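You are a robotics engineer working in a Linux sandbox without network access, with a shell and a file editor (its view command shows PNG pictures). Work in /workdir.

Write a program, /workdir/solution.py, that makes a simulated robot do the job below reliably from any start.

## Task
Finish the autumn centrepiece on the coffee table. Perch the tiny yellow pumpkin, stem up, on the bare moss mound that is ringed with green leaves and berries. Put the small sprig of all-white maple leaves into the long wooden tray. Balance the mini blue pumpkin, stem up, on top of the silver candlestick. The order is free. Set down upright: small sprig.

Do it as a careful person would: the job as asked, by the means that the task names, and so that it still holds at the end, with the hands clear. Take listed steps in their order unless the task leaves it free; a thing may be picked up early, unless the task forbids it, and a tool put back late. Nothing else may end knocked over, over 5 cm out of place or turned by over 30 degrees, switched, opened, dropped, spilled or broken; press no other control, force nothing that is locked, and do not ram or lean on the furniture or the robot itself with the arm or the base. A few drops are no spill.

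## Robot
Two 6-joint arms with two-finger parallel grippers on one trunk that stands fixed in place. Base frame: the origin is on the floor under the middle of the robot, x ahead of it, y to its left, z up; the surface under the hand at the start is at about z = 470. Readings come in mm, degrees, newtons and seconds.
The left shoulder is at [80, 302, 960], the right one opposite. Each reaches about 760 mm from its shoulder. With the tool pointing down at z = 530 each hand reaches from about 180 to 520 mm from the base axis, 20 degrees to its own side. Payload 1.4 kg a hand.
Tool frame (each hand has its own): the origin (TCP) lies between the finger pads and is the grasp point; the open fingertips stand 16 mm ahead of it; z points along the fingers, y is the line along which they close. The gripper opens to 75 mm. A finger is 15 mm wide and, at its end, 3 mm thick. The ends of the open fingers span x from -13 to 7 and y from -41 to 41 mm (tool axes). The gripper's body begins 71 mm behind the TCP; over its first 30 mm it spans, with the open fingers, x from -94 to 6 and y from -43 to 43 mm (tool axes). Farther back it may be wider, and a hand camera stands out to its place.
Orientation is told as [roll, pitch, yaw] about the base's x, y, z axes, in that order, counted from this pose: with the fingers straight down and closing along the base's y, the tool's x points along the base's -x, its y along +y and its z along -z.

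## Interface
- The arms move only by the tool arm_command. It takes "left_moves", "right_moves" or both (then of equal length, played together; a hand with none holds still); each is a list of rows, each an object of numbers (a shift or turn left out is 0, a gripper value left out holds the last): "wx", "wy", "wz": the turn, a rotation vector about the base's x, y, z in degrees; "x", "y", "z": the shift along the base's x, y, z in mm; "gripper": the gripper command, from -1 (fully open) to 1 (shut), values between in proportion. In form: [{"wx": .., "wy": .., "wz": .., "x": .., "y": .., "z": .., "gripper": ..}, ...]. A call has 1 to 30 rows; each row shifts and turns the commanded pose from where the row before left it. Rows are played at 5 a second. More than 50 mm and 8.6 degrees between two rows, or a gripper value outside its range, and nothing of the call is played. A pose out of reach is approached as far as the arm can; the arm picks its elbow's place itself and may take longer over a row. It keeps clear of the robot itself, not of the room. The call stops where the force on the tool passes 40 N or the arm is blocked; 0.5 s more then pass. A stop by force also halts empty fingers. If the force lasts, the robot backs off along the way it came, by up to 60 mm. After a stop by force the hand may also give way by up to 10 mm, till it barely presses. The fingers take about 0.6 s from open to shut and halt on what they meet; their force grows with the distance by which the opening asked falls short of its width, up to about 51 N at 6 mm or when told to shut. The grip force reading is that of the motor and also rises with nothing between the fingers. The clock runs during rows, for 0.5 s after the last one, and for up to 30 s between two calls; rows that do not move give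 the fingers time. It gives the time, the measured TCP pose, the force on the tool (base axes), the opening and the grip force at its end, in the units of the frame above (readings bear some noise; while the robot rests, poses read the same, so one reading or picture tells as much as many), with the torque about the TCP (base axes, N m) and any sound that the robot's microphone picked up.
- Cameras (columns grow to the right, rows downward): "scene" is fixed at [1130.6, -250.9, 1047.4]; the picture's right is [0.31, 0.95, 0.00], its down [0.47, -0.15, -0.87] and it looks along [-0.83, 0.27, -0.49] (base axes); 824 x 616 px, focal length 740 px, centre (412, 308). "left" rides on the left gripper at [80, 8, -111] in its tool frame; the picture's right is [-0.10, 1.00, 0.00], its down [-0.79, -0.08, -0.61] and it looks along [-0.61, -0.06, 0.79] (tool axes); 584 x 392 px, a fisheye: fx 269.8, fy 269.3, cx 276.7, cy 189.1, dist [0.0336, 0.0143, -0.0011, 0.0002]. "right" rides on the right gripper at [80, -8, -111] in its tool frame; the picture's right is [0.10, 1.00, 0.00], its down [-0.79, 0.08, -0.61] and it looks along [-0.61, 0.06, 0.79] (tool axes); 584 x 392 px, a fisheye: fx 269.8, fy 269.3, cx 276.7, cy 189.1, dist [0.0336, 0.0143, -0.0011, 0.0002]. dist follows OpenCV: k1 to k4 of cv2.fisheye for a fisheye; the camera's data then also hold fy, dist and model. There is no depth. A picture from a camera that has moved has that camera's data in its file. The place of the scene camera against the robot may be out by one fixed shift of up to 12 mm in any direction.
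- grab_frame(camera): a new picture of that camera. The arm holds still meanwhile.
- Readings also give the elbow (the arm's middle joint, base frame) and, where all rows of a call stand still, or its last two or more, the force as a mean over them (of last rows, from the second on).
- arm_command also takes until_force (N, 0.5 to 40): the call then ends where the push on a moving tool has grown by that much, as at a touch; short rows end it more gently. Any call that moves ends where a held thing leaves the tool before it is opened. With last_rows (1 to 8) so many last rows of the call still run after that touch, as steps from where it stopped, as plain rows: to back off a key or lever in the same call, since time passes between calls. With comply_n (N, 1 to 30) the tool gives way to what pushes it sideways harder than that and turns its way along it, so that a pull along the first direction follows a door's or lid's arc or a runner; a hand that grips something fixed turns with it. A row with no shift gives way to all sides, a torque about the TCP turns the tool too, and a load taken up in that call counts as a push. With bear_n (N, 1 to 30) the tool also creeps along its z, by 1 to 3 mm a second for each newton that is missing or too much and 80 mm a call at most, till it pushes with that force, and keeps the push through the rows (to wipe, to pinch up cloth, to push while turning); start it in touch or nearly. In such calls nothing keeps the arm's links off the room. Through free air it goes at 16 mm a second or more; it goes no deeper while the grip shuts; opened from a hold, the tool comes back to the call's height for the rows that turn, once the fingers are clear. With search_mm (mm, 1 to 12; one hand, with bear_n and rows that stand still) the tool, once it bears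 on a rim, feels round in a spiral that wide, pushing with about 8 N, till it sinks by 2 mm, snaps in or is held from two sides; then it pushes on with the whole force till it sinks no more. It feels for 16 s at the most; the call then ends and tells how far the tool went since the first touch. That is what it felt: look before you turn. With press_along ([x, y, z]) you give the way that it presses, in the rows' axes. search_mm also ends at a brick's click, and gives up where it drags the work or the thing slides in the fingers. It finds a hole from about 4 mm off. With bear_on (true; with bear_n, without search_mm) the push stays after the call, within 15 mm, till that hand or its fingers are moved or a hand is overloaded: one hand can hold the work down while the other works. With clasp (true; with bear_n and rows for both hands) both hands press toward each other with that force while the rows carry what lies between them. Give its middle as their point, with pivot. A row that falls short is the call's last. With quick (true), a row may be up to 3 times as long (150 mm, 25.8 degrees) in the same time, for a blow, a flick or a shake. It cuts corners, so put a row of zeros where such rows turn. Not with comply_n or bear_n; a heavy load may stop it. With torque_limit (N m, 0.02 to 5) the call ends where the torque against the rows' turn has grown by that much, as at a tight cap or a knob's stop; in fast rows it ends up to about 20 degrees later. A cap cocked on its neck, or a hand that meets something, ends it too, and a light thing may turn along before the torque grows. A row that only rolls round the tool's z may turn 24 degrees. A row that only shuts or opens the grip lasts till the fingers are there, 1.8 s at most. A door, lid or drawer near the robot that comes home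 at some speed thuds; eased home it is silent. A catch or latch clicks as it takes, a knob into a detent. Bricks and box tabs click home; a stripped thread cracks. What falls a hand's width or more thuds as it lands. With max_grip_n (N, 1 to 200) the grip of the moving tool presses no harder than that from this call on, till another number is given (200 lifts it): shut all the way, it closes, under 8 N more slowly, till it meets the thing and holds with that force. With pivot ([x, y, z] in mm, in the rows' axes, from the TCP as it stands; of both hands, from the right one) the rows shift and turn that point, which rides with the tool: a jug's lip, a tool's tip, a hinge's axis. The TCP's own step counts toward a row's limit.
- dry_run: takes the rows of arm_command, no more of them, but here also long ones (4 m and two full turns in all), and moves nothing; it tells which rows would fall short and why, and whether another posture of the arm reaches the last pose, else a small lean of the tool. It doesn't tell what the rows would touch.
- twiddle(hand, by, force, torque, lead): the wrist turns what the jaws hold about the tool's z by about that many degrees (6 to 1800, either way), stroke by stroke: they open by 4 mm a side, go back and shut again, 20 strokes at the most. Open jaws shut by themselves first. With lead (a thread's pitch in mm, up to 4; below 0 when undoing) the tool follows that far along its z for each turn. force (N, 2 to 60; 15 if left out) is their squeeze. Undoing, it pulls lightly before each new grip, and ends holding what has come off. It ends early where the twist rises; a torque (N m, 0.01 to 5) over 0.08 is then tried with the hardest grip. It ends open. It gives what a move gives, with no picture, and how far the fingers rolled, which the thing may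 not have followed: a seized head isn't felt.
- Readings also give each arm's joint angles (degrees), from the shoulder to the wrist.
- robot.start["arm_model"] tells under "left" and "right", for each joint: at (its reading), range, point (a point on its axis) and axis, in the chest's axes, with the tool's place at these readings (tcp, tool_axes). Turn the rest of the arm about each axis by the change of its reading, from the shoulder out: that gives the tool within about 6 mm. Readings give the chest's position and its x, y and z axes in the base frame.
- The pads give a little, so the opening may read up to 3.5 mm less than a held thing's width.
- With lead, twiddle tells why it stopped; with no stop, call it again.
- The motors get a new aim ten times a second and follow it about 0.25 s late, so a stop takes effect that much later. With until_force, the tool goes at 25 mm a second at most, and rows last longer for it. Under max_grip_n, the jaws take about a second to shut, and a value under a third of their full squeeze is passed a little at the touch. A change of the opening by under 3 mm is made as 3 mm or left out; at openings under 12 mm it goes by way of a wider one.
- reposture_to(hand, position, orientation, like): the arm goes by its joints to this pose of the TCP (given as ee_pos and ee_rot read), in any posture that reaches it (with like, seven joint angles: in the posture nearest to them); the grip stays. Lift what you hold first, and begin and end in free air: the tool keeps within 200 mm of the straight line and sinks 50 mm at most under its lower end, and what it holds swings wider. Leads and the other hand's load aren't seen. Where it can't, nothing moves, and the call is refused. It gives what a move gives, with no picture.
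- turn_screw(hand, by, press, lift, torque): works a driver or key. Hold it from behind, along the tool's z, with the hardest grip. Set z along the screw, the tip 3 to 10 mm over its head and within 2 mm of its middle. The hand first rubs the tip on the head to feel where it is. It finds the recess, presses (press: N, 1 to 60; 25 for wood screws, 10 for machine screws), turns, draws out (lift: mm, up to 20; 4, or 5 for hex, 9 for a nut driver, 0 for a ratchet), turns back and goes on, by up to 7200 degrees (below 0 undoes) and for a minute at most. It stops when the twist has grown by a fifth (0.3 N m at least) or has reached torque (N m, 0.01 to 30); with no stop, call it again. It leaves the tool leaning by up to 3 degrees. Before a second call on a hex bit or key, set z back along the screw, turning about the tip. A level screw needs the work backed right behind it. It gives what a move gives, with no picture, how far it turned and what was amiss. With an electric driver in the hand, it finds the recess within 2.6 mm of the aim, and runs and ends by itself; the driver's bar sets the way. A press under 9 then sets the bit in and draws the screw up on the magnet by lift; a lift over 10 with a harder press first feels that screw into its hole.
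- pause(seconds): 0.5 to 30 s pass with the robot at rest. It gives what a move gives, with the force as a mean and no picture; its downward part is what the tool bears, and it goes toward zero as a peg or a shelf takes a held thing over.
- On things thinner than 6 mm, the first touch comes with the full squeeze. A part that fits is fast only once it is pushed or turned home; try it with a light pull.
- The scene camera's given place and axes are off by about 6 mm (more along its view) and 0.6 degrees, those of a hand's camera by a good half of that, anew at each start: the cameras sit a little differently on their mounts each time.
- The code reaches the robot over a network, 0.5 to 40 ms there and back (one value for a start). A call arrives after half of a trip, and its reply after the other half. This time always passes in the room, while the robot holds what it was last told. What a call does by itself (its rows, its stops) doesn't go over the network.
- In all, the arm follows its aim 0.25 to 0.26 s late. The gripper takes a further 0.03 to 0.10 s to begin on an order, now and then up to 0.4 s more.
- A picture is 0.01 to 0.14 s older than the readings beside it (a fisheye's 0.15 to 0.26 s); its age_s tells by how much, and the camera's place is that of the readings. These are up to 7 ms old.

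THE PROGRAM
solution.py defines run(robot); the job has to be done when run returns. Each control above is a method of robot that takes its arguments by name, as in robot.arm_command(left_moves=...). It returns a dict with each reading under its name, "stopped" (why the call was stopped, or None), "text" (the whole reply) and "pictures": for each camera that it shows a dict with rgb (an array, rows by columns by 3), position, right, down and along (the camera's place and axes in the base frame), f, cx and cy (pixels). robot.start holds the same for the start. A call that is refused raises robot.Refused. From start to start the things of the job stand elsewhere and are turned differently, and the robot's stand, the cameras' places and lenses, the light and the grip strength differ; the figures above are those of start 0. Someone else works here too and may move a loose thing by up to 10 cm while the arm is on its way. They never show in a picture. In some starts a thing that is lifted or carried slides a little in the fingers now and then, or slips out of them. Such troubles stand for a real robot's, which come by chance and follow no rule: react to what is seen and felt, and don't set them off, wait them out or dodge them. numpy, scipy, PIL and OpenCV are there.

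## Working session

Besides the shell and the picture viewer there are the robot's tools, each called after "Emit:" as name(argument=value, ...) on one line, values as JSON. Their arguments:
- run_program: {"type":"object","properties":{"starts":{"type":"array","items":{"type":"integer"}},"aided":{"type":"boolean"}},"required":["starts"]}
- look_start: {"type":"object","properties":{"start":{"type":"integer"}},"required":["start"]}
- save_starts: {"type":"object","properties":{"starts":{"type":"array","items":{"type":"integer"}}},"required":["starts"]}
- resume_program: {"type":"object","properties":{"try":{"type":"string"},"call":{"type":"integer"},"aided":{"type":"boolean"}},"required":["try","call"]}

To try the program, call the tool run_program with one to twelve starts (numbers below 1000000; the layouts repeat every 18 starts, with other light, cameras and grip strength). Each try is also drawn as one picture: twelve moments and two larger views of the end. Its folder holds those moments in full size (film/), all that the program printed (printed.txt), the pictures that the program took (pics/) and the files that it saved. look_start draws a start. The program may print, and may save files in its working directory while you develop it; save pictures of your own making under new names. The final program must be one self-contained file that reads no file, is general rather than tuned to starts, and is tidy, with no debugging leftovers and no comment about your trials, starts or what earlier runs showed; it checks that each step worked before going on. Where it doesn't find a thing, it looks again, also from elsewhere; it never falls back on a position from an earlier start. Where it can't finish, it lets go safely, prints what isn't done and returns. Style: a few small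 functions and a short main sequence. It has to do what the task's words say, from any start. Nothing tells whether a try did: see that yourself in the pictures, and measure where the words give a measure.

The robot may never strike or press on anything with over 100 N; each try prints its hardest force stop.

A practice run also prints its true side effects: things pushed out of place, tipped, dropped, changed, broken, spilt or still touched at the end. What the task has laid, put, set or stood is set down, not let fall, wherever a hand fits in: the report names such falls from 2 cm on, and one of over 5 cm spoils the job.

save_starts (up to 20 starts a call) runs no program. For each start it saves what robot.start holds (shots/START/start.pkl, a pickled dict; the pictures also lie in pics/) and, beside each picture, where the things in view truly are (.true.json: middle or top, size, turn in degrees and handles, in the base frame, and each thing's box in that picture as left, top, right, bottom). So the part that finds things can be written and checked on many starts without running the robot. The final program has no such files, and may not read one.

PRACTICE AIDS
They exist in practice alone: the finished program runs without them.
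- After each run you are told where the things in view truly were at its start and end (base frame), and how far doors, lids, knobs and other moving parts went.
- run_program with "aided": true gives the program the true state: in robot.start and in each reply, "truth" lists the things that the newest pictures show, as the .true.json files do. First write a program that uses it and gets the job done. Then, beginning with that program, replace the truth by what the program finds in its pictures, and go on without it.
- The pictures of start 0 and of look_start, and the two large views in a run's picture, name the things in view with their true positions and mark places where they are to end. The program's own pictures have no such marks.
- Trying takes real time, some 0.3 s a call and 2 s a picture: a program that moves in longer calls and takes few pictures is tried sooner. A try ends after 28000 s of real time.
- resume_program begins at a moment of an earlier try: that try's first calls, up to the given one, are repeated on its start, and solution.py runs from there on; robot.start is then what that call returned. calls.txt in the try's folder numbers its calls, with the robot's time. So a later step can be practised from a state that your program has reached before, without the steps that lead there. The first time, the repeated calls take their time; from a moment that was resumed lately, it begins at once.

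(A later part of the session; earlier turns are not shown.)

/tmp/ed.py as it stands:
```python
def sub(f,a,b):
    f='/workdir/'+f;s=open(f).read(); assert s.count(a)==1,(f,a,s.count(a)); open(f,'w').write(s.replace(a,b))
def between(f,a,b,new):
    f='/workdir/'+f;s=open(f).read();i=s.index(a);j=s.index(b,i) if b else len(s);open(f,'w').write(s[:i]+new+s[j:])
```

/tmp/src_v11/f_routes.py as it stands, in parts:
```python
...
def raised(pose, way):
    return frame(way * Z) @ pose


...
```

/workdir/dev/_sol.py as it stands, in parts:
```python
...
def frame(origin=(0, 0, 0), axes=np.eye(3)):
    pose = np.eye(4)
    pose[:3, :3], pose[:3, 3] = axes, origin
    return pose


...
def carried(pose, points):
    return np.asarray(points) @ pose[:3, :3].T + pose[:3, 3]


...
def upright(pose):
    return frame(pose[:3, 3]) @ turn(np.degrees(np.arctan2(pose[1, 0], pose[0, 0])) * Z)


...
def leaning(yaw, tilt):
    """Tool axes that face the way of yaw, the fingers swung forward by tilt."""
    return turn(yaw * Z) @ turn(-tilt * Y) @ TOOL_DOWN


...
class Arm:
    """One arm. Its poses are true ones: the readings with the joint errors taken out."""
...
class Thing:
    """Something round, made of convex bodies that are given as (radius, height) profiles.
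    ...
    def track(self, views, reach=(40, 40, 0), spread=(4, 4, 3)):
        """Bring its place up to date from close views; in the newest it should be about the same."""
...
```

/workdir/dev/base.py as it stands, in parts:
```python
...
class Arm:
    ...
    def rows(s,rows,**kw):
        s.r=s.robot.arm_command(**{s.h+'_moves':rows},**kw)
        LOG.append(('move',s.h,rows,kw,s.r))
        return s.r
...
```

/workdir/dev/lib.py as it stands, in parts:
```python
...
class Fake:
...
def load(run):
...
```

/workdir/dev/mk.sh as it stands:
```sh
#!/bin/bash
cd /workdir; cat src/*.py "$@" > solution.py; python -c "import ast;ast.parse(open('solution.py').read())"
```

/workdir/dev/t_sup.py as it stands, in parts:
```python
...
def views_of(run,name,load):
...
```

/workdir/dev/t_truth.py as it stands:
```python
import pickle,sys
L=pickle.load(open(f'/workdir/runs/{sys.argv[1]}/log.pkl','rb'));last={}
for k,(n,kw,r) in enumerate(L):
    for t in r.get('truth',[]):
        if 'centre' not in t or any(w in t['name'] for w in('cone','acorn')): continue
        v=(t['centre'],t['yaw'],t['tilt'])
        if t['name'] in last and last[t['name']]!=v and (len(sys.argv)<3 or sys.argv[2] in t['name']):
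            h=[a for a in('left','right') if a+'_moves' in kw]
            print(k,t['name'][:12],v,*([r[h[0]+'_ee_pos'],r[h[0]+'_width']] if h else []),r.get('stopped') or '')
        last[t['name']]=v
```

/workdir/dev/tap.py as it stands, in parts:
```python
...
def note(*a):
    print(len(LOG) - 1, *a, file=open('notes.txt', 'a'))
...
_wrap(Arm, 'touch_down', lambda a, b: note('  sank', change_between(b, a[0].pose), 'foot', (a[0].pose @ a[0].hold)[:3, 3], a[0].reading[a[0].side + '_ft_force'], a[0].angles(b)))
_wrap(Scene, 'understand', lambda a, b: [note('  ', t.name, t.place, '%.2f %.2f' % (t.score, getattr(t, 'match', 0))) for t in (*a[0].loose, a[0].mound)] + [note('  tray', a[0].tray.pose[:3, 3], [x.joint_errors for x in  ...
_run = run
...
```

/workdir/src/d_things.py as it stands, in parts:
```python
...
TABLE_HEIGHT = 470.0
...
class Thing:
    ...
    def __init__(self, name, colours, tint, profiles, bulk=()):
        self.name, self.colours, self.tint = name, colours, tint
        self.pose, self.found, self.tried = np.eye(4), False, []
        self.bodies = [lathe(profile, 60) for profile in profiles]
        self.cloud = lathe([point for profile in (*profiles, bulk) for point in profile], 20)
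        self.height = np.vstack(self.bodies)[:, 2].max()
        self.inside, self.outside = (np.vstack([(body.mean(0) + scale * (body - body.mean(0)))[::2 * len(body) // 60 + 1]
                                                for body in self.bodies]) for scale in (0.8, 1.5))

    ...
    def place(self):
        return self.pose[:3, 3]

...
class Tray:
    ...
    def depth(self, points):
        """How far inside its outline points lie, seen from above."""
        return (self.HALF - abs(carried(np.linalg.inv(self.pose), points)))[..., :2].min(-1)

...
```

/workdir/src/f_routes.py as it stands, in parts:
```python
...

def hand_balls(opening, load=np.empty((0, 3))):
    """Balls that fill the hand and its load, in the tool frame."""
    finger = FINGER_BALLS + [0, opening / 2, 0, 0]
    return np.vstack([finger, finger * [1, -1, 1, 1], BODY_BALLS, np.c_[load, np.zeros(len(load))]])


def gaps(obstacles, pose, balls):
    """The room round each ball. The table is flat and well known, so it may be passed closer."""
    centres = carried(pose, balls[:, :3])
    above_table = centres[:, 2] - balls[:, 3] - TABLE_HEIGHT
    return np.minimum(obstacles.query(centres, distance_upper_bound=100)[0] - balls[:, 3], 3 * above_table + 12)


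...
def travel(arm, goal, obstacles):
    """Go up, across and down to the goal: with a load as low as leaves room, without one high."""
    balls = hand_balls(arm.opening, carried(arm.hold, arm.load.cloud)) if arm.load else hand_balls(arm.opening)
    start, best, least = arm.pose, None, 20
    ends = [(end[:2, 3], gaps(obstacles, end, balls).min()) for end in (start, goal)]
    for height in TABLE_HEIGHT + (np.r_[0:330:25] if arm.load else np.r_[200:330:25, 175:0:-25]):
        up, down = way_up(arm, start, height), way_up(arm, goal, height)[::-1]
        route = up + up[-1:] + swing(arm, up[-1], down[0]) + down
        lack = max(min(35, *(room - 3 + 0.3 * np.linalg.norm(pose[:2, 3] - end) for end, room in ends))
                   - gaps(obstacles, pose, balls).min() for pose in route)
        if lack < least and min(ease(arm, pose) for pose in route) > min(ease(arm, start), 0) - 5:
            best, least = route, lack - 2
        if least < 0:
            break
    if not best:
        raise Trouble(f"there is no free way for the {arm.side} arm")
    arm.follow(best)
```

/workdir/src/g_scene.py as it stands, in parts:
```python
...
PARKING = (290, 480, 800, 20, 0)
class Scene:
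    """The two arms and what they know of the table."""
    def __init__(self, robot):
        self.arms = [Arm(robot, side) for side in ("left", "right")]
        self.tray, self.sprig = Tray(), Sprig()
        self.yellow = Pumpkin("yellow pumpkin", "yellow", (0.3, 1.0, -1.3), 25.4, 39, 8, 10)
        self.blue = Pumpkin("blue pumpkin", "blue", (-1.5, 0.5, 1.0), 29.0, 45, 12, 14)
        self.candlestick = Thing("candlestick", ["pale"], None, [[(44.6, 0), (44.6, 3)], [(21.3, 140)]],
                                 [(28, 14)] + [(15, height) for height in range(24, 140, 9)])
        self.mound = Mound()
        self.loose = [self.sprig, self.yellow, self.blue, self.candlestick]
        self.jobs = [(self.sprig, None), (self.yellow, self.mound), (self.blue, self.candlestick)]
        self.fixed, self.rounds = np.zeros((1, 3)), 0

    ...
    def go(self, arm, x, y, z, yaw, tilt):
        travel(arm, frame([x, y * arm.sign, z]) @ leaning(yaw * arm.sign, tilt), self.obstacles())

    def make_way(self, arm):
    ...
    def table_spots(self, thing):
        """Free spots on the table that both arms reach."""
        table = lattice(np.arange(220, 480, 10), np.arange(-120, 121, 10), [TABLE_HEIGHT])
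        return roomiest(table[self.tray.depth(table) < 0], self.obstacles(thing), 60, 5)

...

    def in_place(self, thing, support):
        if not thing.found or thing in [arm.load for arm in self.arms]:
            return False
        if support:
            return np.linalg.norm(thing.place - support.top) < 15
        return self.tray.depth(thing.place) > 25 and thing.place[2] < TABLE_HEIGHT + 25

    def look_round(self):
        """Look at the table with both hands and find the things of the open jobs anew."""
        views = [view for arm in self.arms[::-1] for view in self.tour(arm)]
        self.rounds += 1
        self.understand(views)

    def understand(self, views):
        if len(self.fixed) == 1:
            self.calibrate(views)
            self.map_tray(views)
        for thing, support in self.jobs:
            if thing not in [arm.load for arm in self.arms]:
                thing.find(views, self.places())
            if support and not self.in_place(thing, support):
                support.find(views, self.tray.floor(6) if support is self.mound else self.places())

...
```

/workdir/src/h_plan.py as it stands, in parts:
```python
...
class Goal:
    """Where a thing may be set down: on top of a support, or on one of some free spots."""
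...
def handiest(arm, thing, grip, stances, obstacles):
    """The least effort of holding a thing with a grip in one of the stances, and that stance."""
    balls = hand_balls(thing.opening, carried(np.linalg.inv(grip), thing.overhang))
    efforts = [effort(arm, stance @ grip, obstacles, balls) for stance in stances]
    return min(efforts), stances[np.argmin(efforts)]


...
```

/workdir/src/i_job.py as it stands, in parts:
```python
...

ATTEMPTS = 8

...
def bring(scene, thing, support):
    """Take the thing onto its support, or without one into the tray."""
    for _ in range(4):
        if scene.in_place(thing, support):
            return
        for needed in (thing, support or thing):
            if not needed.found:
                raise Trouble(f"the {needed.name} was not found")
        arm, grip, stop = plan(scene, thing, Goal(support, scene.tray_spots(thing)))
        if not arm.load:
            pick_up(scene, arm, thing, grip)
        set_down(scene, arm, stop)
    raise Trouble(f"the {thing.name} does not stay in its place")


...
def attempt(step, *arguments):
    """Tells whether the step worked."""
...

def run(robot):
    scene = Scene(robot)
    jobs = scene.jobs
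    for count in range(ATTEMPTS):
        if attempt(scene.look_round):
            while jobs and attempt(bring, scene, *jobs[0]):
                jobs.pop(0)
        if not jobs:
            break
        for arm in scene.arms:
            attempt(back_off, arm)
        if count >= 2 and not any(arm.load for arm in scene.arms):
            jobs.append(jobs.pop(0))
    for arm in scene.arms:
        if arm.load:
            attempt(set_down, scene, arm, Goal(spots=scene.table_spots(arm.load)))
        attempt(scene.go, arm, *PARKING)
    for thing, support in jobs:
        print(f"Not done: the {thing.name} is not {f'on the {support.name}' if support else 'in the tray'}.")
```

```bash
cd /workdir/dev && cat > t_rim.py <<'E'
from t_sup import *
runs=[r for r in sorted(os.listdir('/workdir/runs')) if r[:3] in sys.argv[1:] and r!='014_start10']
R={}
for r in runs:
    sc,V=views_of(r,'candlestick','mini pumpkin');V=V[-3:]
    t=V[0].T['candlestick'];true=np.array([*t['centre'][:2],470])
    for key in ((44.6,21.3,140),(44.6,20.8,140),(44,21.3,140),(44,20.8,140),(43.5,20.8,140),(44.6,21.3,143)):
        c=Thing("candlestick", ["pale"], None, [[(key[0], 0), (key[0], 3)], [key[1:]]])
        for d in([-5,3,3],[5,-3,-3]):
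            c.pose=frame(true+V[0].off+d);e=[]
            try:
                for n in range(3):
                    c.track(V[:n+1])
                e=np.r_[(c.top-true-140*Z-V[n].off)@upright(V[n].loadpose)[:3,:3],c.match*10]
            except Trouble: print('fail',r,key,d,n);continue
            R.setdefault(key,[]).append(e)
for k,E in R.items(): E=np.array(E);print(k,E.mean(0).ravel(),E.std(0).ravel())
print(t)
E
python t_rim.py 012 014
```

```text
(44.6, 21.3, 140) [ 0.4 -1.  -4.1  8. ] [1.9 1.6 2.2 1. ]
(44.6, 20.8, 140) [ 0.1 -1.  -3.5  8.2] [1.8 1.6 2.4 0.8]
(44, 21.3, 140) [-0.6 -1.  -1.3  8.2] [1.9 1.5 2.3 1. ]
(44, 20.8, 140) [-0.9 -1.1 -0.6  8.5] [1.8 1.5 2.3 0.8]
(43.5, 20.8, 140) [-1.7 -1.1  1.7  8.9] [1.7 1.5 2.3 0.7]
(44.6, 21.3, 143) [ 0.7 -1.  -2.4  8.7] [1.9 1.5 2.4 0.8]
{'name': 'candlestick', 'centre': [302.0, -459.0, 540.0], 'size': [90.0, 90.0, 140.0], 'yaw': -40.0, 'tilt': 0, 'foot_top_z': [470.0, 610.0]}
```

```bash
cd /workdir && PYTHONPATH=/tmp python - <<'E'
from ed import *
sub('src/g_scene.py',"[[(44.6, 0), (44.6, 3)], [(21.3, 140)]]","[[(43.7, 0), (43.7, 3)], [(20.8, 140)]]")
E
dev/mk.sh dev/tap.py
```

```text
(no output)
```

Emit:
run_program(starts=[65,70,71,57,54,64,67,69,63,68], aided=true)

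```text
start 65: the program ran to its end; ended at 262 s after 152 calls; force stops 0; side effects: none; picture: runs/015_start65/film.png
truly, at the start (base frame, mm): tiny yellow pumpkin middle [256.0, 435.0, 494.0], turned -25.0 degrees; moss mound with leaves and berries middle [529.0, 433.0, 538.0], turned -90.0 degrees; white leaf pick middle [296.0, 323.0, 530.0], turned -16.0 degrees; mini pumpkin middle [301.0, 167.0, 500.0], turned 175.0 degrees; candlestick middle [298.0, -43.0, 540.0], turned 127.0 degrees; small mint pumpkin middle [529.0, 16.0, 567.0], turned -90.0 degrees; pine cone middle [465.0, -36.0, 502.0], turned 60.0 degrees; pine cone middle [462.0, 63.0, 502.0], turned 10.0 degrees; large acorn middle [454.0, -98.0, 491.0], turned 127.0 degrees; pine cone middle [451.0, 105.0, 497.0], turned -40.0 degrees; pearl pumpkin middle [519.0, 138.0, 548.0], turned -90.0 degrees; large acorn middle [450.0, 403.0, 491.0], turned 53.0 degrees; low moss mound with white leaves middle [539.0, 18.0, 541.0], turned -90.0 degrees; pine cone middle [462.0, 349.0, 502.0], turned -90.0 degrees; pine cone middle [461.0, 462.0, 502.0], turned 160.0 degrees; pine cone middle [470.0, -156.0, 502.0], turned 110.0 degrees
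truly, at the end (base frame, mm): tiny yellow pumpkin middle [536.0, 426.0, 568.0], turned -147.0 degrees; moss mound with leaves and berries middle [529.0, 433.0, 538.0], turned -90.0 degrees; white leaf pick middle [512.0, 281.0, 538.0], turned -6.0 degrees; centre tray top [531.0, 149.0, 478.0], turned -90.0 degrees; mini pumpkin middle [299.0, -48.0, 640.0], turned 146.0 degrees; candlestick middle [298.0, -43.0, 540.0], turned 127.0 degrees; pine cone middle [461.0, 462.0, 502.0], turned 160.0 degrees; large acorn middle [450.0, 403.0, 491.0], turned 53.0 degrees; pine cone middle [462.0, 349.0, 502.0], turned -90.0 degrees; pine cone middle [607.0, 466.0, 502.0], turned 50.0 degrees; pine cone middle [465.0, 219.0, 502.0], turned -40.0 degrees
Trouble: the white sprig is not where it should be.

start 70: the program ran to its end; ended at 282 s after 160 calls; force stops 0; side effects: none; picture: runs/015_start70/film.png
truly, at the start (base frame, mm): tiny yellow pumpkin middle [245.0, 371.0, 494.0], turned 65.0 degrees; moss mound with leaves and berries middle [529.0, 414.0, 538.0], turned -90.0 degrees; white leaf pick middle [344.0, 351.0, 530.0], turned 78.0 degrees; mini pumpkin middle [353.0, 173.0, 500.0], turned 36.0 degrees; candlestick middle [237.0, 25.0, 540.0], turned -50.0 degrees; pine cone middle [461.0, 443.0, 502.0], turned 160.0 degrees; large acorn middle [450.0, 384.0, 491.0], turned 53.0 degrees; pine cone middle [462.0, 330.0, 502.0], turned -90.0 degrees; pine cone middle [607.0, 447.0, 502.0], turned 50.0 degrees; pine cone middle [465.0, 200.0, 502.0], turned -40.0 degrees; pine cone middle [605.0, 340.0, 502.0], turned 0.0 degrees; small mint pumpkin middle [529.0, -3.0, 567.0], turned -90.0 degrees; pine cone middle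 [462.0, 44.0, 502.0], turned 10.0 degrees; pine cone middle [451.0, 86.0, 497.0], turned -40.0 degrees; pine cone middle [452.0, 159.0, 499.0], turned -90.0 degrees; pearl pumpkin middle [519.0, 119.0, 548.0], turned -90.0 degrees
truly, at the end (base frame, mm): tiny yellow pumpkin middle [532.0, 407.0, 568.0], turned -19.0 degrees; moss mound with leaves and berries middle [530.0, 415.0, 538.0], turned -91.0 degrees; white leaf pick middle [510.0, 267.0, 538.0], turned -6.0 degrees; centre tray top [531.0, 130.0, 478.0], turned -90.0 degrees; mini pumpkin middle [234.0, 28.0, 640.0], turned -33.0 degrees; candlestick middle [237.0, 25.0, 540.0], turned -50.0 degrees; pine cone middle [461.0, 443.0, 502.0], turned 160.0 degrees; large acorn middle [450.0, 384.0, 491.0], turned 53.0 degrees; pine cone middle [462.0, 330.0, 502.0], turned -90.0 degrees; pine cone middle [607.0, 447.0, 502.0], turned 50.0 degrees; pine cone middle [465.0, 200.0, 502.0], turned -40.0 degrees
Trouble: the white sprig is not where it should be.

start 71: the program ran to its end; ended at 198 s after 123 calls; force stops 0; side effects: none; picture: runs/015_start71/film.png
truly, at the start (base frame, mm): tiny yellow pumpkin middle [296.0, 446.0, 494.0], turned 163.0 degrees; moss mound with leaves and berries middle [579.0, 396.0, 538.0], turned -90.0 degrees; white leaf pick middle [329.0, 314.0, 530.0], turned 7.0 degrees; mini pumpkin middle [277.0, 132.0, 500.0], turned 174.0 degrees; candlestick middle [297.0, 16.0, 540.0], turned 121.0 degrees; large acorn middle [500.0, 366.0, 491.0], turned 53.0 degrees; pine cone middle [511.0, 425.0, 502.0], turned 160.0 degrees; pine cone middle [512.0, 312.0, 502.0], turned -90.0 degrees; pine cone middle [515.0, 182.0, 502.0],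 turned -40.0 degrees; pine cone middle [502.0, 141.0, 499.0], turned -90.0 degrees; small mint pumpkin middle [579.0, -21.0, 567.0], turned -90.0 degrees
truly, at the end (base frame, mm): tiny yellow pumpkin middle [586.0, 388.0, 568.0], turned 82.0 degrees; moss mound with leaves and berries middle [579.0, 396.0, 538.0], turned -90.0 degrees; white leaf pick middle [535.0, 245.0, 538.0], turned -18.0 degrees; centre tray top [581.0, 112.0, 478.0], turned -90.0 degrees; mini pumpkin middle [297.0, 13.0, 640.0], turned 174.0 degrees; candlestick middle [297.0, 16.0, 540.0], turned 121.0 degrees; large acorn middle [500.0, 366.0, 491.0], turned 53.0 degrees; pine cone middle [512.0, 312.0, 502.0], turned -90.0 degrees

start 57: the program ran to its end; ended at 195 s after 120 calls; force stops 0; side effects: none; picture: runs/015_start57/film.png
truly, at the start (base frame, mm): tiny yellow pumpkin middle [429.0, 395.0, 494.0], turned -115.0 degrees; moss mound with leaves and berries middle [579.0, 401.0, 538.0], turned -90.0 degrees; white leaf pick middle [341.0, 257.0, 530.0], turned 8.0 degrees; centre tray top [581.0, 117.0, 478.0], turned -90.0 degrees; mini pumpkin middle [285.0, 33.0, 500.0], turned -50.0 degrees; candlestick middle [399.0, 51.0, 540.0], turned -74.0 degrees; small mint pumpkin middle [579.0, -16.0, 567.0], turned -90.0 degrees; pine cone middle [511.0, 430.0, 502.0], turned 160.0 degrees; large acorn middle [500.0, 371.0, 491.0], turned 53.0 degrees; pine cone middle [512.0, 317.0, 502.0], turned -90.0 degrees; pine cone middle [512.0, 32.0, 502.0], turned 10.0 degrees; pine cone middle [515.0, -68.0, 502.0], turned 60.0 degrees; pine cone middle [501.0, 73.0, 497.0], turned -40.0 degrees; large acorn middle [504.0, -130.0, 491.0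], turned 127.0 degrees; pearl pumpkin middle [569.0, 107.0, 548.0], turned -90.0 degrees; pine cone middle [502.0, 146.0, 499.0], turned -90.0 degrees
truly, at the end (base frame, mm): tiny yellow pumpkin middle [583.0, 393.0, 568.0], turned -148.0 degrees; moss mound with leaves and berries middle [579.0, 401.0, 538.0], turned -90.0 degrees; white leaf pick middle [578.0, 245.0, 538.0], turned 15.0 degrees; centre tray top [581.0, 117.0, 478.0], turned -90.0 degrees; mini pumpkin middle [401.0, 51.0, 640.0], turned -30.0 degrees; candlestick middle [399.0, 51.0, 540.0], turned -74.0 degrees; pine cone middle [511.0, 430.0, 502.0], turned 160.0 degrees; large acorn middle [500.0, 371.0, 491.0], turned 53.0 degrees; pine cone middle [512.0, 317.0, 502.0], turned -90.0 degrees

start 54: the program ran to its end; ended at 284 s after 163 calls; force stops 0; side effects: none; picture: runs/015_start54/film.png
truly, at the start (base frame, mm): tiny yellow pumpkin middle [322.0, 397.0, 494.0], turned 176.0 degrees; moss mound with leaves and berries middle [463.0, 269.0, 538.0], turned -90.0 degrees; white leaf pick middle [293.0, 188.0, 530.0], turned 100.0 degrees; mini pumpkin middle [299.0, 9.0, 500.0], turned -13.0 degrees; candlestick middle [291.0, -251.0, 540.0], turned -171.0 degrees; small mint pumpkin middle [463.0, -148.0, 567.0], turned -90.0 degrees; pearl pumpkin middle [453.0, -25.0, 548.0], turned -90.0 degrees; pine cone middle [395.0, 298.0, 502.0], turned 160.0 degrees; pine cone middle [396.0, -100.0, 502.0], turned 10.0 degrees; pine cone middle [385.0, -59.0, 497.0], turned -40.0 degrees; large acorn middle [384.0, 239.0, 491.0], turned 53.0 degrees; low moss mound with white leaves middle [473.0, -146.0, 541.0], turned -90.0 degrees; pine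 cone middle [396.0, 185.0, 502.0], turned -90.0 degrees; pine cone middle [540.0, 302.0, 502.0], turned 50.0 degrees; pine cone middle [386.0, 14.0, 499.0], turned -90.0 degrees; pine cone middle [399.0, -200.0, 502.0], turned 60.0 degrees
truly, at the end (base frame, mm): tiny yellow pumpkin middle [468.0, 264.0, 568.0], turned 134.0 degrees; moss mound with leaves and berries middle [463.0, 269.0, 538.0], turned -90.0 degrees; white leaf pick middle [426.0, 122.0, 538.0], turned 83.0 degrees; centre tray top [465.0, -15.0, 478.0], turned -90.0 degrees; mini pumpkin middle [291.0, -253.0, 640.0], turned 7.0 degrees; candlestick middle [291.0, -251.0, 540.0], turned -171.0 degrees; pine cone middle [395.0, 298.0, 502.0], turned 160.0 degrees; pine cone middle [404.0, -320.0, 502.0], turned 110.0 degrees; large acorn middle [384.0, 239.0, 491.0], turned 53.0 degrees; large acorn middle [388.0, -262.0, 491.0], turned 127.0 degrees; pine cone middle [540.0, 302.0, 502.0], turned 50.0 degrees; pine cone middle [396.0, 185.0, 502.0], turned -90.0 degrees; pine cone middle [532.0, -324.0, 502.0], turned -50.0 degrees; pine cone middle [399.0, -200.0, 502.0], turned 60.0 degrees
Trouble: the white sprig is not where it should be.

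start 64: the program ran to its end; ended at 221 s after 132 calls; force stops 0; side effects: none; picture: runs/015_start64/film.png
truly, at the start (base frame, mm): tiny yellow pumpkin middle [359.0, 284.0, 494.0], turned -87.0 degrees; moss mound with leaves and berries middle [612.0, 219.0, 538.0], turned -90.0 degrees; white leaf pick middle [335.0, 149.0, 530.0], turned 75.0 degrees; centre tray top [614.0, -65.0, 478.0], turned -90.0 degrees; mini pumpkin middle [345.0, -105.0, 500.0], turned 67.0 degrees; candlestick middle [351.0, -283.0, 540.0], turned 34.0 degrees; large acorn middle [533.0, 189.0, 491.0], turned 53.0 degrees; pine cone middle [534.0, -109.0, 497.0], turned -40.0 degrees; small mint pumpkin middle [612.0, -198.0, 567.0], turned -90.0 degrees; pine cone middle [544.0, 248.0, 502.0], turned 160.0 degrees; pine cone middle [545.0, -151.0, 502.0], turned 10.0 degrees; pine cone middle [545.0, 135.0, 502.0], turned -90.0 degrees; pearl pumpkin middle [602.0, -76.0, 548.0], turned -90.0 degrees; pine cone middle [535.0, -36.0, 499.0], turned -90.0 degrees; pine cone middle [548.0, 5.0, 502.0], turned -40.0 degrees; pine cone middle [548.0, -250.0, 502.0], turned 60.0 degrees
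truly, at the end (base frame, mm): tiny yellow pumpkin middle [620.0, 209.0, 568.0], turned -98.0 degrees; moss mound with leaves and berries middle [612.0, 218.0, 538.0], turned -89.0 degrees; white leaf pick middle [606.0, -310.0, 538.0], turned 4.0 degrees; centre tray top [614.0, -65.0, 478.0], turned -90.0 degrees; mini pumpkin middle [352.0, -281.0, 640.0], turned 37.0 degrees; candlestick middle [351.0, -283.0, 540.0], turned 34.0 degrees; pine cone middle [553.0, -370.0, 502.0], turned 110.0 degrees; large acorn middle [537.0, -312.0, 491.0], turned 127.0 degrees

start 67: the program ran to its end; ended at 224 s after 130 calls; force stops 0; side effects: none; picture: runs/015_start67/film.png
truly, at the start (base frame, mm): tiny yellow pumpkin middle [383.0, 394.0, 494.0], turned 58.0 degrees; moss mound with leaves and berries middle [616.0, 269.0, 538.0], turned -90.0 degrees; white leaf pick middle [367.0, 41.0, 530.0], turned 53.0 degrees; centre tray top [618.0, -15.0, 478.0], turned -90.0 degrees; mini pumpkin middle [333.0, -90.0, 500.0], turned 41.0 degrees; candlestick middle [410.0, -220.0, 540.0], turned 138.0 degrees; small mint pumpkin middle [616.0, -148.0, 567.0], turned -90.0 degrees; pine cone middle [549.0, 185.0, 502.0], turned -90.0 degrees; large acorn middle [537.0, 239.0, 491.0], turned 53.0 degrees; pine cone middle [548.0, 298.0, 502.0], turned 160.0 degrees; pine cone middle [549.0, -101.0, 502.0], turned 10.0 degrees; pine cone middle [538.0, -59.0, 497.0], turned -40.0 degrees; pine cone middle [552.0, -200.0, 502.0], turned 60.0 degrees; pearl pumpkin middle [606.0, -26.0, 548.0], turned -90.0 degrees; pine cone middle [539.0, 14.0, 499.0], turned -90.0 degrees; pine cone middle [552.0, 55.0, 502.0], turned -40.0 degrees
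truly, at the end (base frame, mm): tiny yellow pumpkin middle [620.0, 258.0, 568.0], turned 6.0 degrees; moss mound with leaves and berries middle [616.0, 269.0, 538.0], turned -90.0 degrees; white leaf pick middle [605.0, -268.0, 538.0], turned 13.0 degrees; centre tray top [618.0, -15.0, 478.0], turned -90.0 degrees; mini pumpkin middle [410.0, -219.0, 640.0], turned 11.0 degrees; candlestick middle [410.0, -220.0, 540.0], turned 138.0 degrees; pine cone middle [557.0, -320.0, 502.0], turned 110.0 degrees; pine cone middle [548.0, 298.0, 502.0], turned 160.0 degrees

start 69: the program ran to its end; ended at 208 s after 127 calls; force stops 0; side effects: none; picture: runs/015_start69/film.png
truly, at the start (base frame, mm): tiny yellow pumpkin middle [333.0, 207.0, 494.0], turned -160.0 degrees; moss mound with leaves and berries middle [629.0, 295.0, 538.0], turned -90.0 degrees; white leaf pick middle [438.0, 255.0, 530.0], turned -80.0 degrees; mini pumpkin middle [453.0, -110.0, 500.0], turned -169.0 degrees; candlestick middle [412.0, -214.0, 540.0], turned 94.0 degrees; small mint pumpkin middle [629.0, -122.0, 567.0], turned -90.0 degrees; pine cone middle [565.0, -174.0, 502.0], turned 60.0 degrees; large acorn middle [554.0, -236.0, 491.0], turned 127.0 degrees; pine cone middle [562.0, -75.0, 502.0], turned 10.0 degrees; pine cone middle [551.0, -33.0, 497.0], turned -40.0 degrees; pine cone middle [570.0, -294.0, 502.0], turned 110.0 degrees; low moss mound with white leaves middle [639.0, -120.0, 541.0], turned -90.0 degrees; pearl pumpkin middle [619.0, 0.0, 548.0], turned -90.0 degrees; pine cone middle [552.0, 40.0, 499.0], turned -90.0 degrees; pine cone middle [561.0, 324.0, 502.0], turned 160.0 degrees; large acorn middle [550.0, 265.0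, 491.0], turned 53.0 degrees
truly, at the end (base frame, mm): tiny yellow pumpkin middle [637.0, 288.0, 568.0], turned -127.0 degrees; moss mound with leaves and berries middle [629.0, 294.0, 538.0], turned -90.0 degrees; white leaf pick middle [620.0, 139.0, 538.0], turned 12.0 degrees; centre tray top [631.0, 11.0, 478.0], turned -90.0 degrees; mini pumpkin middle [410.0, -216.0, 640.0], turned 172.0 degrees; candlestick middle [412.0, -214.0, 540.0], turned 94.0 degrees; pine cone middle [570.0, -294.0, 502.0], turned 110.0 degrees; pine cone middle [561.0, 324.0, 502.0], turned 160.0 degrees

start 63: the program ran to its end; ended at 219 s after 127 calls; force stops 0; side effects: none; picture: runs/015_start63/film.png
truly, at the start (base frame, mm): tiny yellow pumpkin middle [383.0, 289.0, 494.0], turned 144.0 degrees; moss mound with leaves and berries middle [679.0, 218.0, 538.0], turned -90.0 degrees; white leaf pick middle [416.0, 172.0, 530.0], turned 92.0 degrees; centre tray top [681.0, -66.0, 478.0], turned -90.0 degrees; mini pumpkin middle [408.0, 32.0, 500.0], turned 140.0 degrees; candlestick middle [388.0, -247.0, 540.0], turned -126.0 degrees; pine cone middle [601.0, -110.0, 497.0], turned -40.0 degrees; pine cone middle [602.0, -37.0, 499.0], turned -90.0 degrees; pine cone middle [612.0, -151.0, 502.0], turned 10.0 degrees; pine cone middle [611.0, 247.0, 502.0], turned 160.0 degrees; large acorn middle [600.0, 188.0, 491.0], turned 53.0 degrees; pine cone middle [615.0, 4.0, 502.0], turned -40.0 degrees; pearl pumpkin middle [669.0, -76.0, 548.0], turned -90.0 degrees; small mint pumpkin middle [679.0, -199.0, 567.0], turned -90.0 degrees; pine cone middle [612.0, 134.0, 502.0], turned -90.0 degrees; pine cone middle [615.0, -251.0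, 502.0], turned 60.0 degrees
truly, at the end (base frame, mm): tiny yellow pumpkin middle [682.0, 209.0, 568.0], turned 162.0 degrees; moss mound with leaves and berries middle [679.0, 218.0, 538.0], turned -90.0 degrees; white leaf pick middle [674.0, -317.0, 538.0], turned 2.0 degrees; centre tray top [681.0, -66.0, 478.0], turned -90.0 degrees; mini pumpkin middle [389.0, -248.0, 640.0], turned 109.0 degrees; candlestick middle [388.0, -247.0, 540.0], turned -126.0 degrees

start 68: the program ran to its end; ended at 292 s after 164 calls; force stops 0; side effects: none; picture: runs/015_start68/film.png
truly, at the start (base frame, mm): tiny yellow pumpkin middle [268.0, 26.0, 494.0], turned -43.0 degrees; moss mound with leaves and berries middle [579.0, 20.0, 538.0], turned -90.0 degrees; white leaf pick middle [326.0, -161.0, 530.0], turned 42.0 degrees; centre tray top [581.0, -264.0, 478.0], turned -90.0 degrees; mini pumpkin middle [299.0, -287.0, 500.0], turned -119.0 degrees; candlestick middle [345.0, -427.0, 540.0], turned -38.0 degrees; pine cone middle [501.0, -308.0, 497.0], turned -40.0 degrees; pine cone middle [512.0, -349.0, 502.0], turned 10.0 degrees; pine cone middle [502.0, -235.0, 499.0], turned -90.0 degrees; small mint pumpkin middle [579.0, -397.0, 567.0], turned -90.0 degrees; large acorn middle [500.0, -10.0, 491.0], turned 53.0 degrees; pearl pumpkin middle [569.0, -274.0, 548.0], turned -90.0 degrees; pine cone middle [511.0, 49.0, 502.0], turned 160.0 degrees; pine cone middle [512.0, -64.0, 502.0], turned -90.0 degrees; pine cone middle [515.0, -194.0, 502.0], turned -40.0 degrees; pine cone middle [515.0, -449.0, 502.0], turned 60.0 degrees
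truly, at the end (base frame, mm): tiny yellow pumpkin middle [589.0, 12.0, 568.0], turned 25.0 degrees; moss mound with leaves and berries middle [579.0, 20.0, 538.0], turned -90.0 degrees; white leaf pick middle [610.0, -159.0, 538.0], turned 23.0 degrees; centre tray top [581.0, -264.0, 478.0], turned -90.0 degrees; mini pumpkin middle [343.0, -429.0, 640.0], turned -143.0 degrees; candlestick middle [345.0, -427.0, 540.0], turned -38.0 degrees; large acorn middle [504.0, -511.0, 491.0], turned 127.0 degrees; pine cone middle [515.0, -449.0, 502.0], turned 60.0 degrees; small mint pumpkin middle [579.0, -397.0, 567.0], turned -90.0 degrees; pine cone middle [520.0, -569.0, 502.0], turned 110.0 degrees; pine cone middle [512.0, -349.0, 502.0], turned 10.0 degrees; pine cone middle [501.0, -308.0, 497.0], turned -40.0 degrees; low moss mound with white leaves middle [589.0, -395.0, 541.0], turned -90.0 degrees; pearl pumpkin middle [569.0, -274.0, 548.0], turned -90.0 degrees; pine cone middle [502.0, -235.0, 499.0], turned -90.0 degrees
Trouble: the white sprig is not where it should be.
```

```bash
cd /workdir/dev; for s in 65 70 54 68; do echo == $s; grep -n -B3 TROUBLE ../runs/015_start$s/notes.txt | cut -c1-170; python t_truth.py 015_start$s white | head -4; done; python t_end.py 015; grep -h -E "STOPPED|SOUND" ../runs/015*/notes.txt
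```

```text
== 65
9-26     ('white sprig', 'left', 2, True, 5, 3, 5)
10-26 > pick_up white sprig left
11-29   track white sprig [293.1 317.5 471.9] moved [0. 0. 0.] sc 0.00 m 0.00 err [23.4 50.4  1.9] tilt 0 w 44.9
12:29 TROUBLE pick_up the white sprig is not where it should be
27 white leaf p ([264.0, 269.0, 530.0], -13.0, 0) [253.8, 355.9, 637.2] 74.9 
67 white leaf p ([263.0, 266.0, 532.0], -16.0, 2) [219.8, 279.8, 568.5] 1.7 
68 white leaf p ([265.0, 267.0, 558.0], -16.0, 2) [221.4, 280.3, 595.1] 1.7 
70 white leaf p ([511.0, 280.0, 593.0], -10.0, 1) [472.0, 287.1, 630.3] 1.7 
== 70
9-26     ('white sprig', 'left', 0, True, 13, 9, 13)
10-26 > pick_up white sprig left
11-29   track white sprig [330.9 357.7 470.7] moved [0. 0. 0.] sc 0.11 m 0.00 err [-45.9  53.    0.7] tilt 0 w 44.2
12:29 TROUBLE pick_up the white sprig is not where it should be
27 white leaf p ([375.0, 299.0, 530.0], 77.0, 0) [309.5, 337.8, 636.1] 74.9 
67 white leaf p ([376.0, 299.0, 531.0], 75.0, 1) [361.5, 258.1, 572.4] 1.9 
68 white leaf p ([377.0, 298.0, 556.0], 75.0, 1) [362.1, 257.1, 597.1] 1.6 
70 white leaf p ([511.0, 268.0, 590.0], -12.0, 2) [470.2, 276.9, 630.6] 1.6 
== 54
9-26     ('white sprig', 'left', 5, True, 10, 3, 10)
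10-26 > pick_up white sprig left
11-29   track white sprig [273.9 201.8 470.1] moved [0. 0. 0.] sc 0.00 m 0.00 err [-17.9  81.8   0.1] tilt 0 w 44.3
12:29 TROUBLE pick_up the white sprig is not where it should be
27 white leaf p ([292.0, 130.0, 530.0], 99.0, 0) [263.1, 133.4, 639.1] 75.0 
28 white leaf p ([292.0, 114.0, 530.0], 97.0, 0) [263.5, 131.2, 638.7] 44.3 
68 white leaf p ([298.0, 113.0, 532.0], 96.0, 2) [280.4, 57.9, 574.6] 1.6 
69 white leaf p ([296.0, 117.0, 554.0], 95.0, 2) [279.0, 60.6, 598.1] 1.6 
== 68
9-27     ('white sprig', 'right', 2, True, 6, 2, 6)
10-27 > pick_up white sprig right
11-32   track white sprig [ 322.5 -157.5  469.4] moved [0. 0. 0.] sc 0.00 m 0.00 err [-69.3  13.8  -0.6] tilt 0 w 45.1
12:32 TROUBLE pick_up the white sprig is not where it should be
29 white leaf p ([327.0, -161.0, 530.0], 42.0, 0) [276.5, -175.8, 668.2] 74.9 
30 white leaf p ([388.0, -176.0, 530.0], 56.0, 0) [276.9, -174.3, 633.8] 74.9 
71 white leaf p ([391.0, -178.0, 531.0], 60.0, 1) [367.1, -211.0, 566.4] 1.9 
72 white leaf p ([395.0, -176.0, 558.0], 60.0, 0) [371.6, -209.8, 593.2] 1.6 
tiny yellow pumpkin
5_start54 l yaw -20 tilt 19 | [-2.  4.] t2 s-90.0,0 | [-2.  3.] t1 s-90.0,0 | [-1.  3.] t0 s-90.0,0 | [-1.  3.] t0 s-90.0,0
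5_start57 l yaw -22 tilt 19 | [-8.  0.] t2 s-90.0,0 | [-2.  0.] t1 s-90.0,0 | [-2.  0.] t0 s-90.0,0 | [-2.  0.] t0 s-90.0,0
5_start63 l yaw -20 tilt 49 | [-4.  0.] t1 s-90.0,0 | [-3. -1.] t1 s-90.0,0 | [-3. -1.] t0 s-90.0,0 | [-3. -1.] t0 s-90.0,0
5_start64 l yaw -20 tilt 30 | [ 1. -3.] t0 s-90.0,0 | [ 2. -1.] t0 s-89.0,0 | [ 2. -1.] t0 s-89.0,0 | [ 2. -1.] t0 s-89.0,0
5_start65 l yaw -33 tilt 10 | [1. 1.] t1 s-90.0,0 | [1. 1.] t1 s-90.0,0 | [1. 1.] t0 s-90.0,0 | [1. 1.] t0 s-90.0,0
5_start67 l yaw -29 tilt 26 | [-3. -3.] t1 s-90.0,0 | [-1. -3.] t1 s-90.0,0 | [-2. -3.] t0 s-90.0,0 | [-2. -3.] t0 s-90.0,0
5_start68 l yaw -30 tilt 38 | [1. 1.] t1 s-90.0,0 | [3. 0.] t2 s-90.0,0 | [4. 0.] t1 s-90.0,0 | [4. 0.] t1 s-90.0,0
5_start69 l yaw -30 tilt 32 | [-2.  4.] t1 s-90.0,0 | [4. 3.] t0 s-90.0,0 | [4. 4.] t0 s-90.0,0 | [2. 2.] t0 s-90.0,0
5_start70 l yaw -62 tilt 1 | [0. 0.] t1 s-90.0,0 | [-3.  2.] t1 s-90.0,1 | [-2.  2.] t1 s-91.0,1 | [-4.  0.] t0 s-91.0,0
5_start71 l yaw -19 tilt 22 | [ 0. -1.] t2 s-90.0,0 | [ 1. -1.] t2 s-90.0,0 | [1. 0.] t0 s-90.0,0 | [1. 0.] t0 s-90.0,0
mini pumpkin
5_start54 r yaw 53 tilt 5 | [-1. -3.] t0 s-171.0,0 | [ 0. -2.] t0 s-171.0,0 | [ 0. -2.] t0 s-171.0,0 | [ 0. -2.] t0 s-171.0,0
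5_start57 l yaw -40 tilt 11 | [1. 1.] t0 s-74.0,0 | [2. 0.] t0 s-74.0,0 | [2. 0.] t0 s-74.0,0 | [2. 0.] t0 s-74.0,0
5_start63 r yaw 8 tilt 20 | [ 1. -2.] t1 s-126.0,0 | [ 1. -1.] t0 s-126.0,0 | [ 1. -1.] t0 s-126.0,0 | [ 1. -1.] t0 s-126.0,0
5_start64 r yaw -3 tilt 12 | [0. 1.] t1 s34.0,0 | [1. 1.] t0 s34.0,0 | [1. 2.] t0 s34.0,0 | [1. 2.] t0 s34.0,0
5_start65 l yaw -62 tilt 12 | [ 1. -6.] t1 s127.0,0 | [ 1. -5.] t1 s127.0,0 | [ 1. -5.] t0 s127.0,0 | [ 1. -5.] t0 s127.0,0
5_start67 r yaw 8 tilt 13 | [-2.  0.] t0 s138.0,0 | [0. 1.] t0 s138.0,0 | [0. 1.] t0 s138.0,0 | [0. 1.] t0 s138.0,0
5_start68 r yaw -20 tilt 11 | [-3. -1.] t2 s-38.0,0 | [-1. -2.] t2 s-38.0,0 | [-2. -2.] t0 s-38.0,0 | [-2. -2.] t0 s-38.0,0
5_start69 r yaw 13 tilt 17 | [-3. -3.] t3 s94.0,0 | [-2. -3.] t3 s94.0,0 | [-2. -2.] t0 s94.0,0 | [-2. -2.] t0 s94.0,0
5_start70 l yaw -71 tilt 12 | [-3.  3.] t1 s-50.0,0 | [-3.  3.] t2 s-50.0,0 | [-3.  3.] t0 s-50.0,0 | [-3.  3.] t0 s-50.0,0
5_start71 l yaw -57 tilt 14 | [ 1. -4.] t0 s121.0,0 | [ 0. -3.] t0 s121.0,0 | [ 0. -3.] t0 s121.0,0 | [ 0. -3.] t0 s121.0,0
```

```bash
cd /workdir/dev; cat > t_slide.py <<'E'
from lib import *
# how the held thing's true middle moves in the (read) hand frame while carried
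NM={1.5:'white leaf pick',50:'tiny yellow pumpkin',57:'mini pumpkin'}
for r in [r for r in sorted(os.listdir('/workdir/runs')) if any(r.startswith(a) for a in sys.argv[1:])]:
    L=pickle.load(open(f'/workdir/runs/{r}/log.pkl','rb'));N=open(f'/workdir/runs/{r}/notes.txt').read().split('\n');o=r[2:];k0=None
    for l in N:
        if '> pick_up' in l: name='white leaf pick' if 'white' in l else 'tiny yellow pumpkin' if 'yellow' in l else 'mini pumpkin';side=l.split()[-1]
        if '> set_down' in l: k0=int(l.split()[0])
        if '> touch_down' in l:
            k1=int(l.split()[0]);A=Arm(Fake(L[0][2]),side);H=[];W=[];T=[]
            for n,kw,x in L[k0-2:k1+1]:
                if n=='arm_command': A.reading=x
                t=[t for t in x.get('truth',[]) if t['name']==name]
                if t and n=='grab_frame': H.append(carried(np.linalg.inv(A.pose),t[0]['centre']));W.append(A.opening);T.append(t[0]['tilt'])
            H=np.array(H);o+=f' | {name[:4]} d {(H[-1]-H[0]).round()} w {min(W)}-{max(W)} tilt {T}' if len(H) else ' | ?'
    print(o)
E
python t_slide.py 015
```

```text
5_start54 | whit d [  0. -12.  -1.] w 1.6-1.6 tilt [2, 2, 2, 2, 2] | tiny d [ 2. 16. -0.] w 49.5-49.5 tilt [0, 1, 1, 2, 2] | mini d [-5. 13. -3.] w 55.9-55.9 tilt [0, 1, 0, 0, 0]
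5_start57 | whit d [ 3. -2.  1.] w 1.4-1.4 tilt [3, 3, 3, 3, 2] | tiny d [ 2. -1.  0.] w 48.7-48.7 tilt [0, 1, 1, 1, 2] | mini d [ 0.  1. -1.] w 57.4-57.4 tilt [0, 0, 0, 0, 0]
5_start63 | whit d [-7.  2. -1.] w 1.6-1.6 tilt [1, 1, 2, 2, 2] | tiny d [ 2. -4. -4.] w 49.1-49.1 tilt [0, 1, 1, 1, 1] | mini d [-3.  2. -3.] w 56.2-56.2 tilt [0, 0, 0, 1, 1]
5_start64 | whit d [-1.  6. -4.] w 1.6-1.6 tilt [1, 2, 2, 2, 2] | tiny d [ 4. -1. -1.] w 49.6-49.6 tilt [0, 1, 1, 1, 0] | mini d [ 2.  1. -1.] w 56.7-56.7 tilt [0, 1, 1, 1, 1]
5_start65 | whit d [6. 1. 0.] w 1.7-1.7 tilt [2, 1, 1, 2, 2] | tiny d [-0.  9.  2.] w 49.5-49.5 tilt [0, 0, 1, 1, 1] | mini d [ 4. -1.  3.] w 58.4-58.4 tilt [1, 1, 1, 1, 1]
5_start67 | whit d [-2.  5. -2.] w 1.4-1.5 tilt [1, 2, 1, 1, 1] | tiny d [ 1.  2. -0.] w 48.0-48.0 tilt [0, 1, 1, 1, 1] | mini d [-0.  6. -1.] w 55.7-55.7 tilt [0, 0, 0, 0, 0]
5_start68 | whit d [1. 1. 3.] w 1.6-1.6 tilt [0, 1, 1, 1, 1] | tiny d [-1.  0.  0.] w 48.6-48.6 tilt [0, 2, 1, 1, 1] | mini d [ 6.  2. -2.] w 57.0-57.9 tilt [0, 2, 2, 2, 2]
5_start69 | whit d [-2. -4. -2.] w 1.5-1.5 tilt [2, 2, 2, 2, 2] | tiny d [ 5. -2. -1.] w 49.8-49.8 tilt [1, 1, 1, 1, 1] | mini d [-6.  6. -2.] w 58.1-58.5 tilt [0, 0, 1, 3, 3]
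5_start70 | whit d [ 3.  3. -0.] w 1.6-1.6 tilt [1, 2, 2, 2, 2] | tiny d [ 2.  2. -0.] w 48.3-48.3 tilt [0, 1, 1, 1, 1] | mini d [8. 3. 3.] w 56.3-56.6 tilt [0, 1, 1, 0, 1]
5_start71 | whit d [-2.  1. -0.] w 1.4-1.4 tilt [1, 2, 2, 2, 1] | tiny d [-6.  3.  2.] w 49.8-49.8 tilt [0, 1, 1, 2, 2] | mini d [ 1. -0.  2.] w 57.1-57.1 tilt [0, 0, 0, 0, 0]
```

```bash
cd /workdir && cp -r src /tmp/src_015 && PYTHONPATH=/tmp python - <<'E'
from ed import *
f='src/g_scene.py'
sub(f,'''        travel(arm, frame([x, y * arm.sign, z]) @ leaning(yaw * arm.sign, tilt), self.obstacles())
''','''        """Bring the hand to a lookout, or as far above it as leaves good room."""
        goal, obstacles = frame([x, y * arm.sign, z]) @ leaning(yaw * arm.sign, tilt), self.obstacles()
        while gaps(obstacles, goal, hand_balls(arm)).min() < 45:
            goal = raised(goal, 10)
        travel(arm, goal, obstacles)
''')
sub(f,'''    def in_place(self, thing, support):
        if not thing.found or thing in [arm.load for arm in self.arms]:
            return False
        if support:
            return np.linalg.norm(thing.place - support.top) < 15
        return self.tray.depth(thing.place) > 25 and thing.place[2] < TABLE_HEIGHT + 25
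''','''    def held(self, thing):
        return any(arm.load is thing for arm in self.arms)

    def in_place(self, thing, support):
        if not thing.found or self.held(thing):
            return False
        if support:
            return np.linalg.norm(thing.place - support.top) < 22
        return self.tray.depth(thing.place) > 25 and thing.place[2] < TABLE_HEIGHT + 25

    def open_jobs(self):
        """First that of a thing in a hand, last those that have often gone wrong."""
        return sorted((job for job in self.jobs if not self.in_place(*job)),
                      key=lambda job: (not self.held(job[0]), job[0].attempts // 3))
''')
sub(f,"find the things of the open jobs anew","find the things anew")
sub(f,"if thing not in [arm.load for arm in self.arms]:","if not self.held(thing):")
f='src/f_routes.py'
sub(f,'''def hand_balls(opening, load=np.empty((0, 3))):
    """Balls that fill the hand and its load, in the tool frame."""
''','''def balls_for(opening, load):
    """Balls that fill the hand and its load, in the tool frame."""
''')
sub(f,'''def gaps(''','''def hand_balls(arm):
    return balls_for(arm.opening, carried(arm.hold, arm.load.cloud) if arm.load else np.empty((0, 3)))


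def gaps(''')
sub(f,'''    balls = hand_balls(arm.opening, carried(arm.hold, arm.load.cloud)) if arm.load else hand_balls(arm.opening)
    start, best, least = arm.pose, None, 20
''','''    start, balls, best, least = arm.pose, hand_balls(arm), None, 20
''')
sub('src/h_plan.py',"balls = hand_balls(thing","balls = balls_for(thing")
sub('src/d_things.py',"self.pose, self.found, self.tried = np.eye(4), False, []","self.pose, self.found, self.attempts, self.tried = np.eye(4), False, 0, []")
f='src/i_job.py'
sub(f,'''    for _ in range(4):
        if scene.in_place''','''    thing.attempts += 1
    for _ in range(4):
        if scene.in_place''')
sub(f,"ATTEMPTS = 8","ROUNDS = 9")
between(f,"def run(robot):",None,'''def run(robot):
    scene = Scene(robot)
    for _ in range(ROUNDS):
        if attempt(scene.look_round):
            if not scene.open_jobs():
                break
            for thing, support in scene.open_jobs():
                if not attempt(bring, scene, thing, support):
                    break
        for arm in scene.arms:
            attempt(back_off, arm)
    for arm in scene.arms:
        if arm.load:
            attempt(set_down, scene, arm, Goal(spots=scene.table_spots(arm.load)))
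        attempt(scene.go, arm, *PARKING)
    for thing, support in scene.open_jobs():
        print(f"Not done: the {thing.name} is not {f'on the {support.name}' if support else 'in the tray'}.")
''')
sub('dev/tap.py',"[note('  ', t.name, t.place, '%.2f %.2f' % (t.score, getattr(t, 'match', 0)))","[note('  ', t.name, t.found, t.place, '%.2f %.2f' % (getattr(t, 'score', 0), getattr(t, 'match', 0)))")
E
cat > dev/drop.py <<'E'


_DROPPED = set()
_RNG = np.random.default_rng(int(_time.time() * 1000) % 2 ** 31)
_travel = travel
def travel(arm, goal, obstacles):
    if arm.load and arm.load.name not in _DROPPED and (_RNG.random() < 0.8):
        _DROPPED.add(arm.load.name)
        cmd = arm.command
        def c(rows, **o):
            del arm.command
            k = int(_RNG.integers(1, min(len(rows), 26)))
            note('INJECT', arm.load.name, k, len(rows))
            cmd(rows[:k] + [{**rows[k], 'gripper': 1 - 2 * (arm.opening + 6) / 75}, rows[min(k + 1, len(rows) - 1)], {}, {'gripper': 1}, {}, {}, {}, {}], **o)
        arm.command = c
    _travel(arm, goal, obstacles)
E
dev/mk.sh dev/tap.py dev/drop.py
```

```text
(no output)
```

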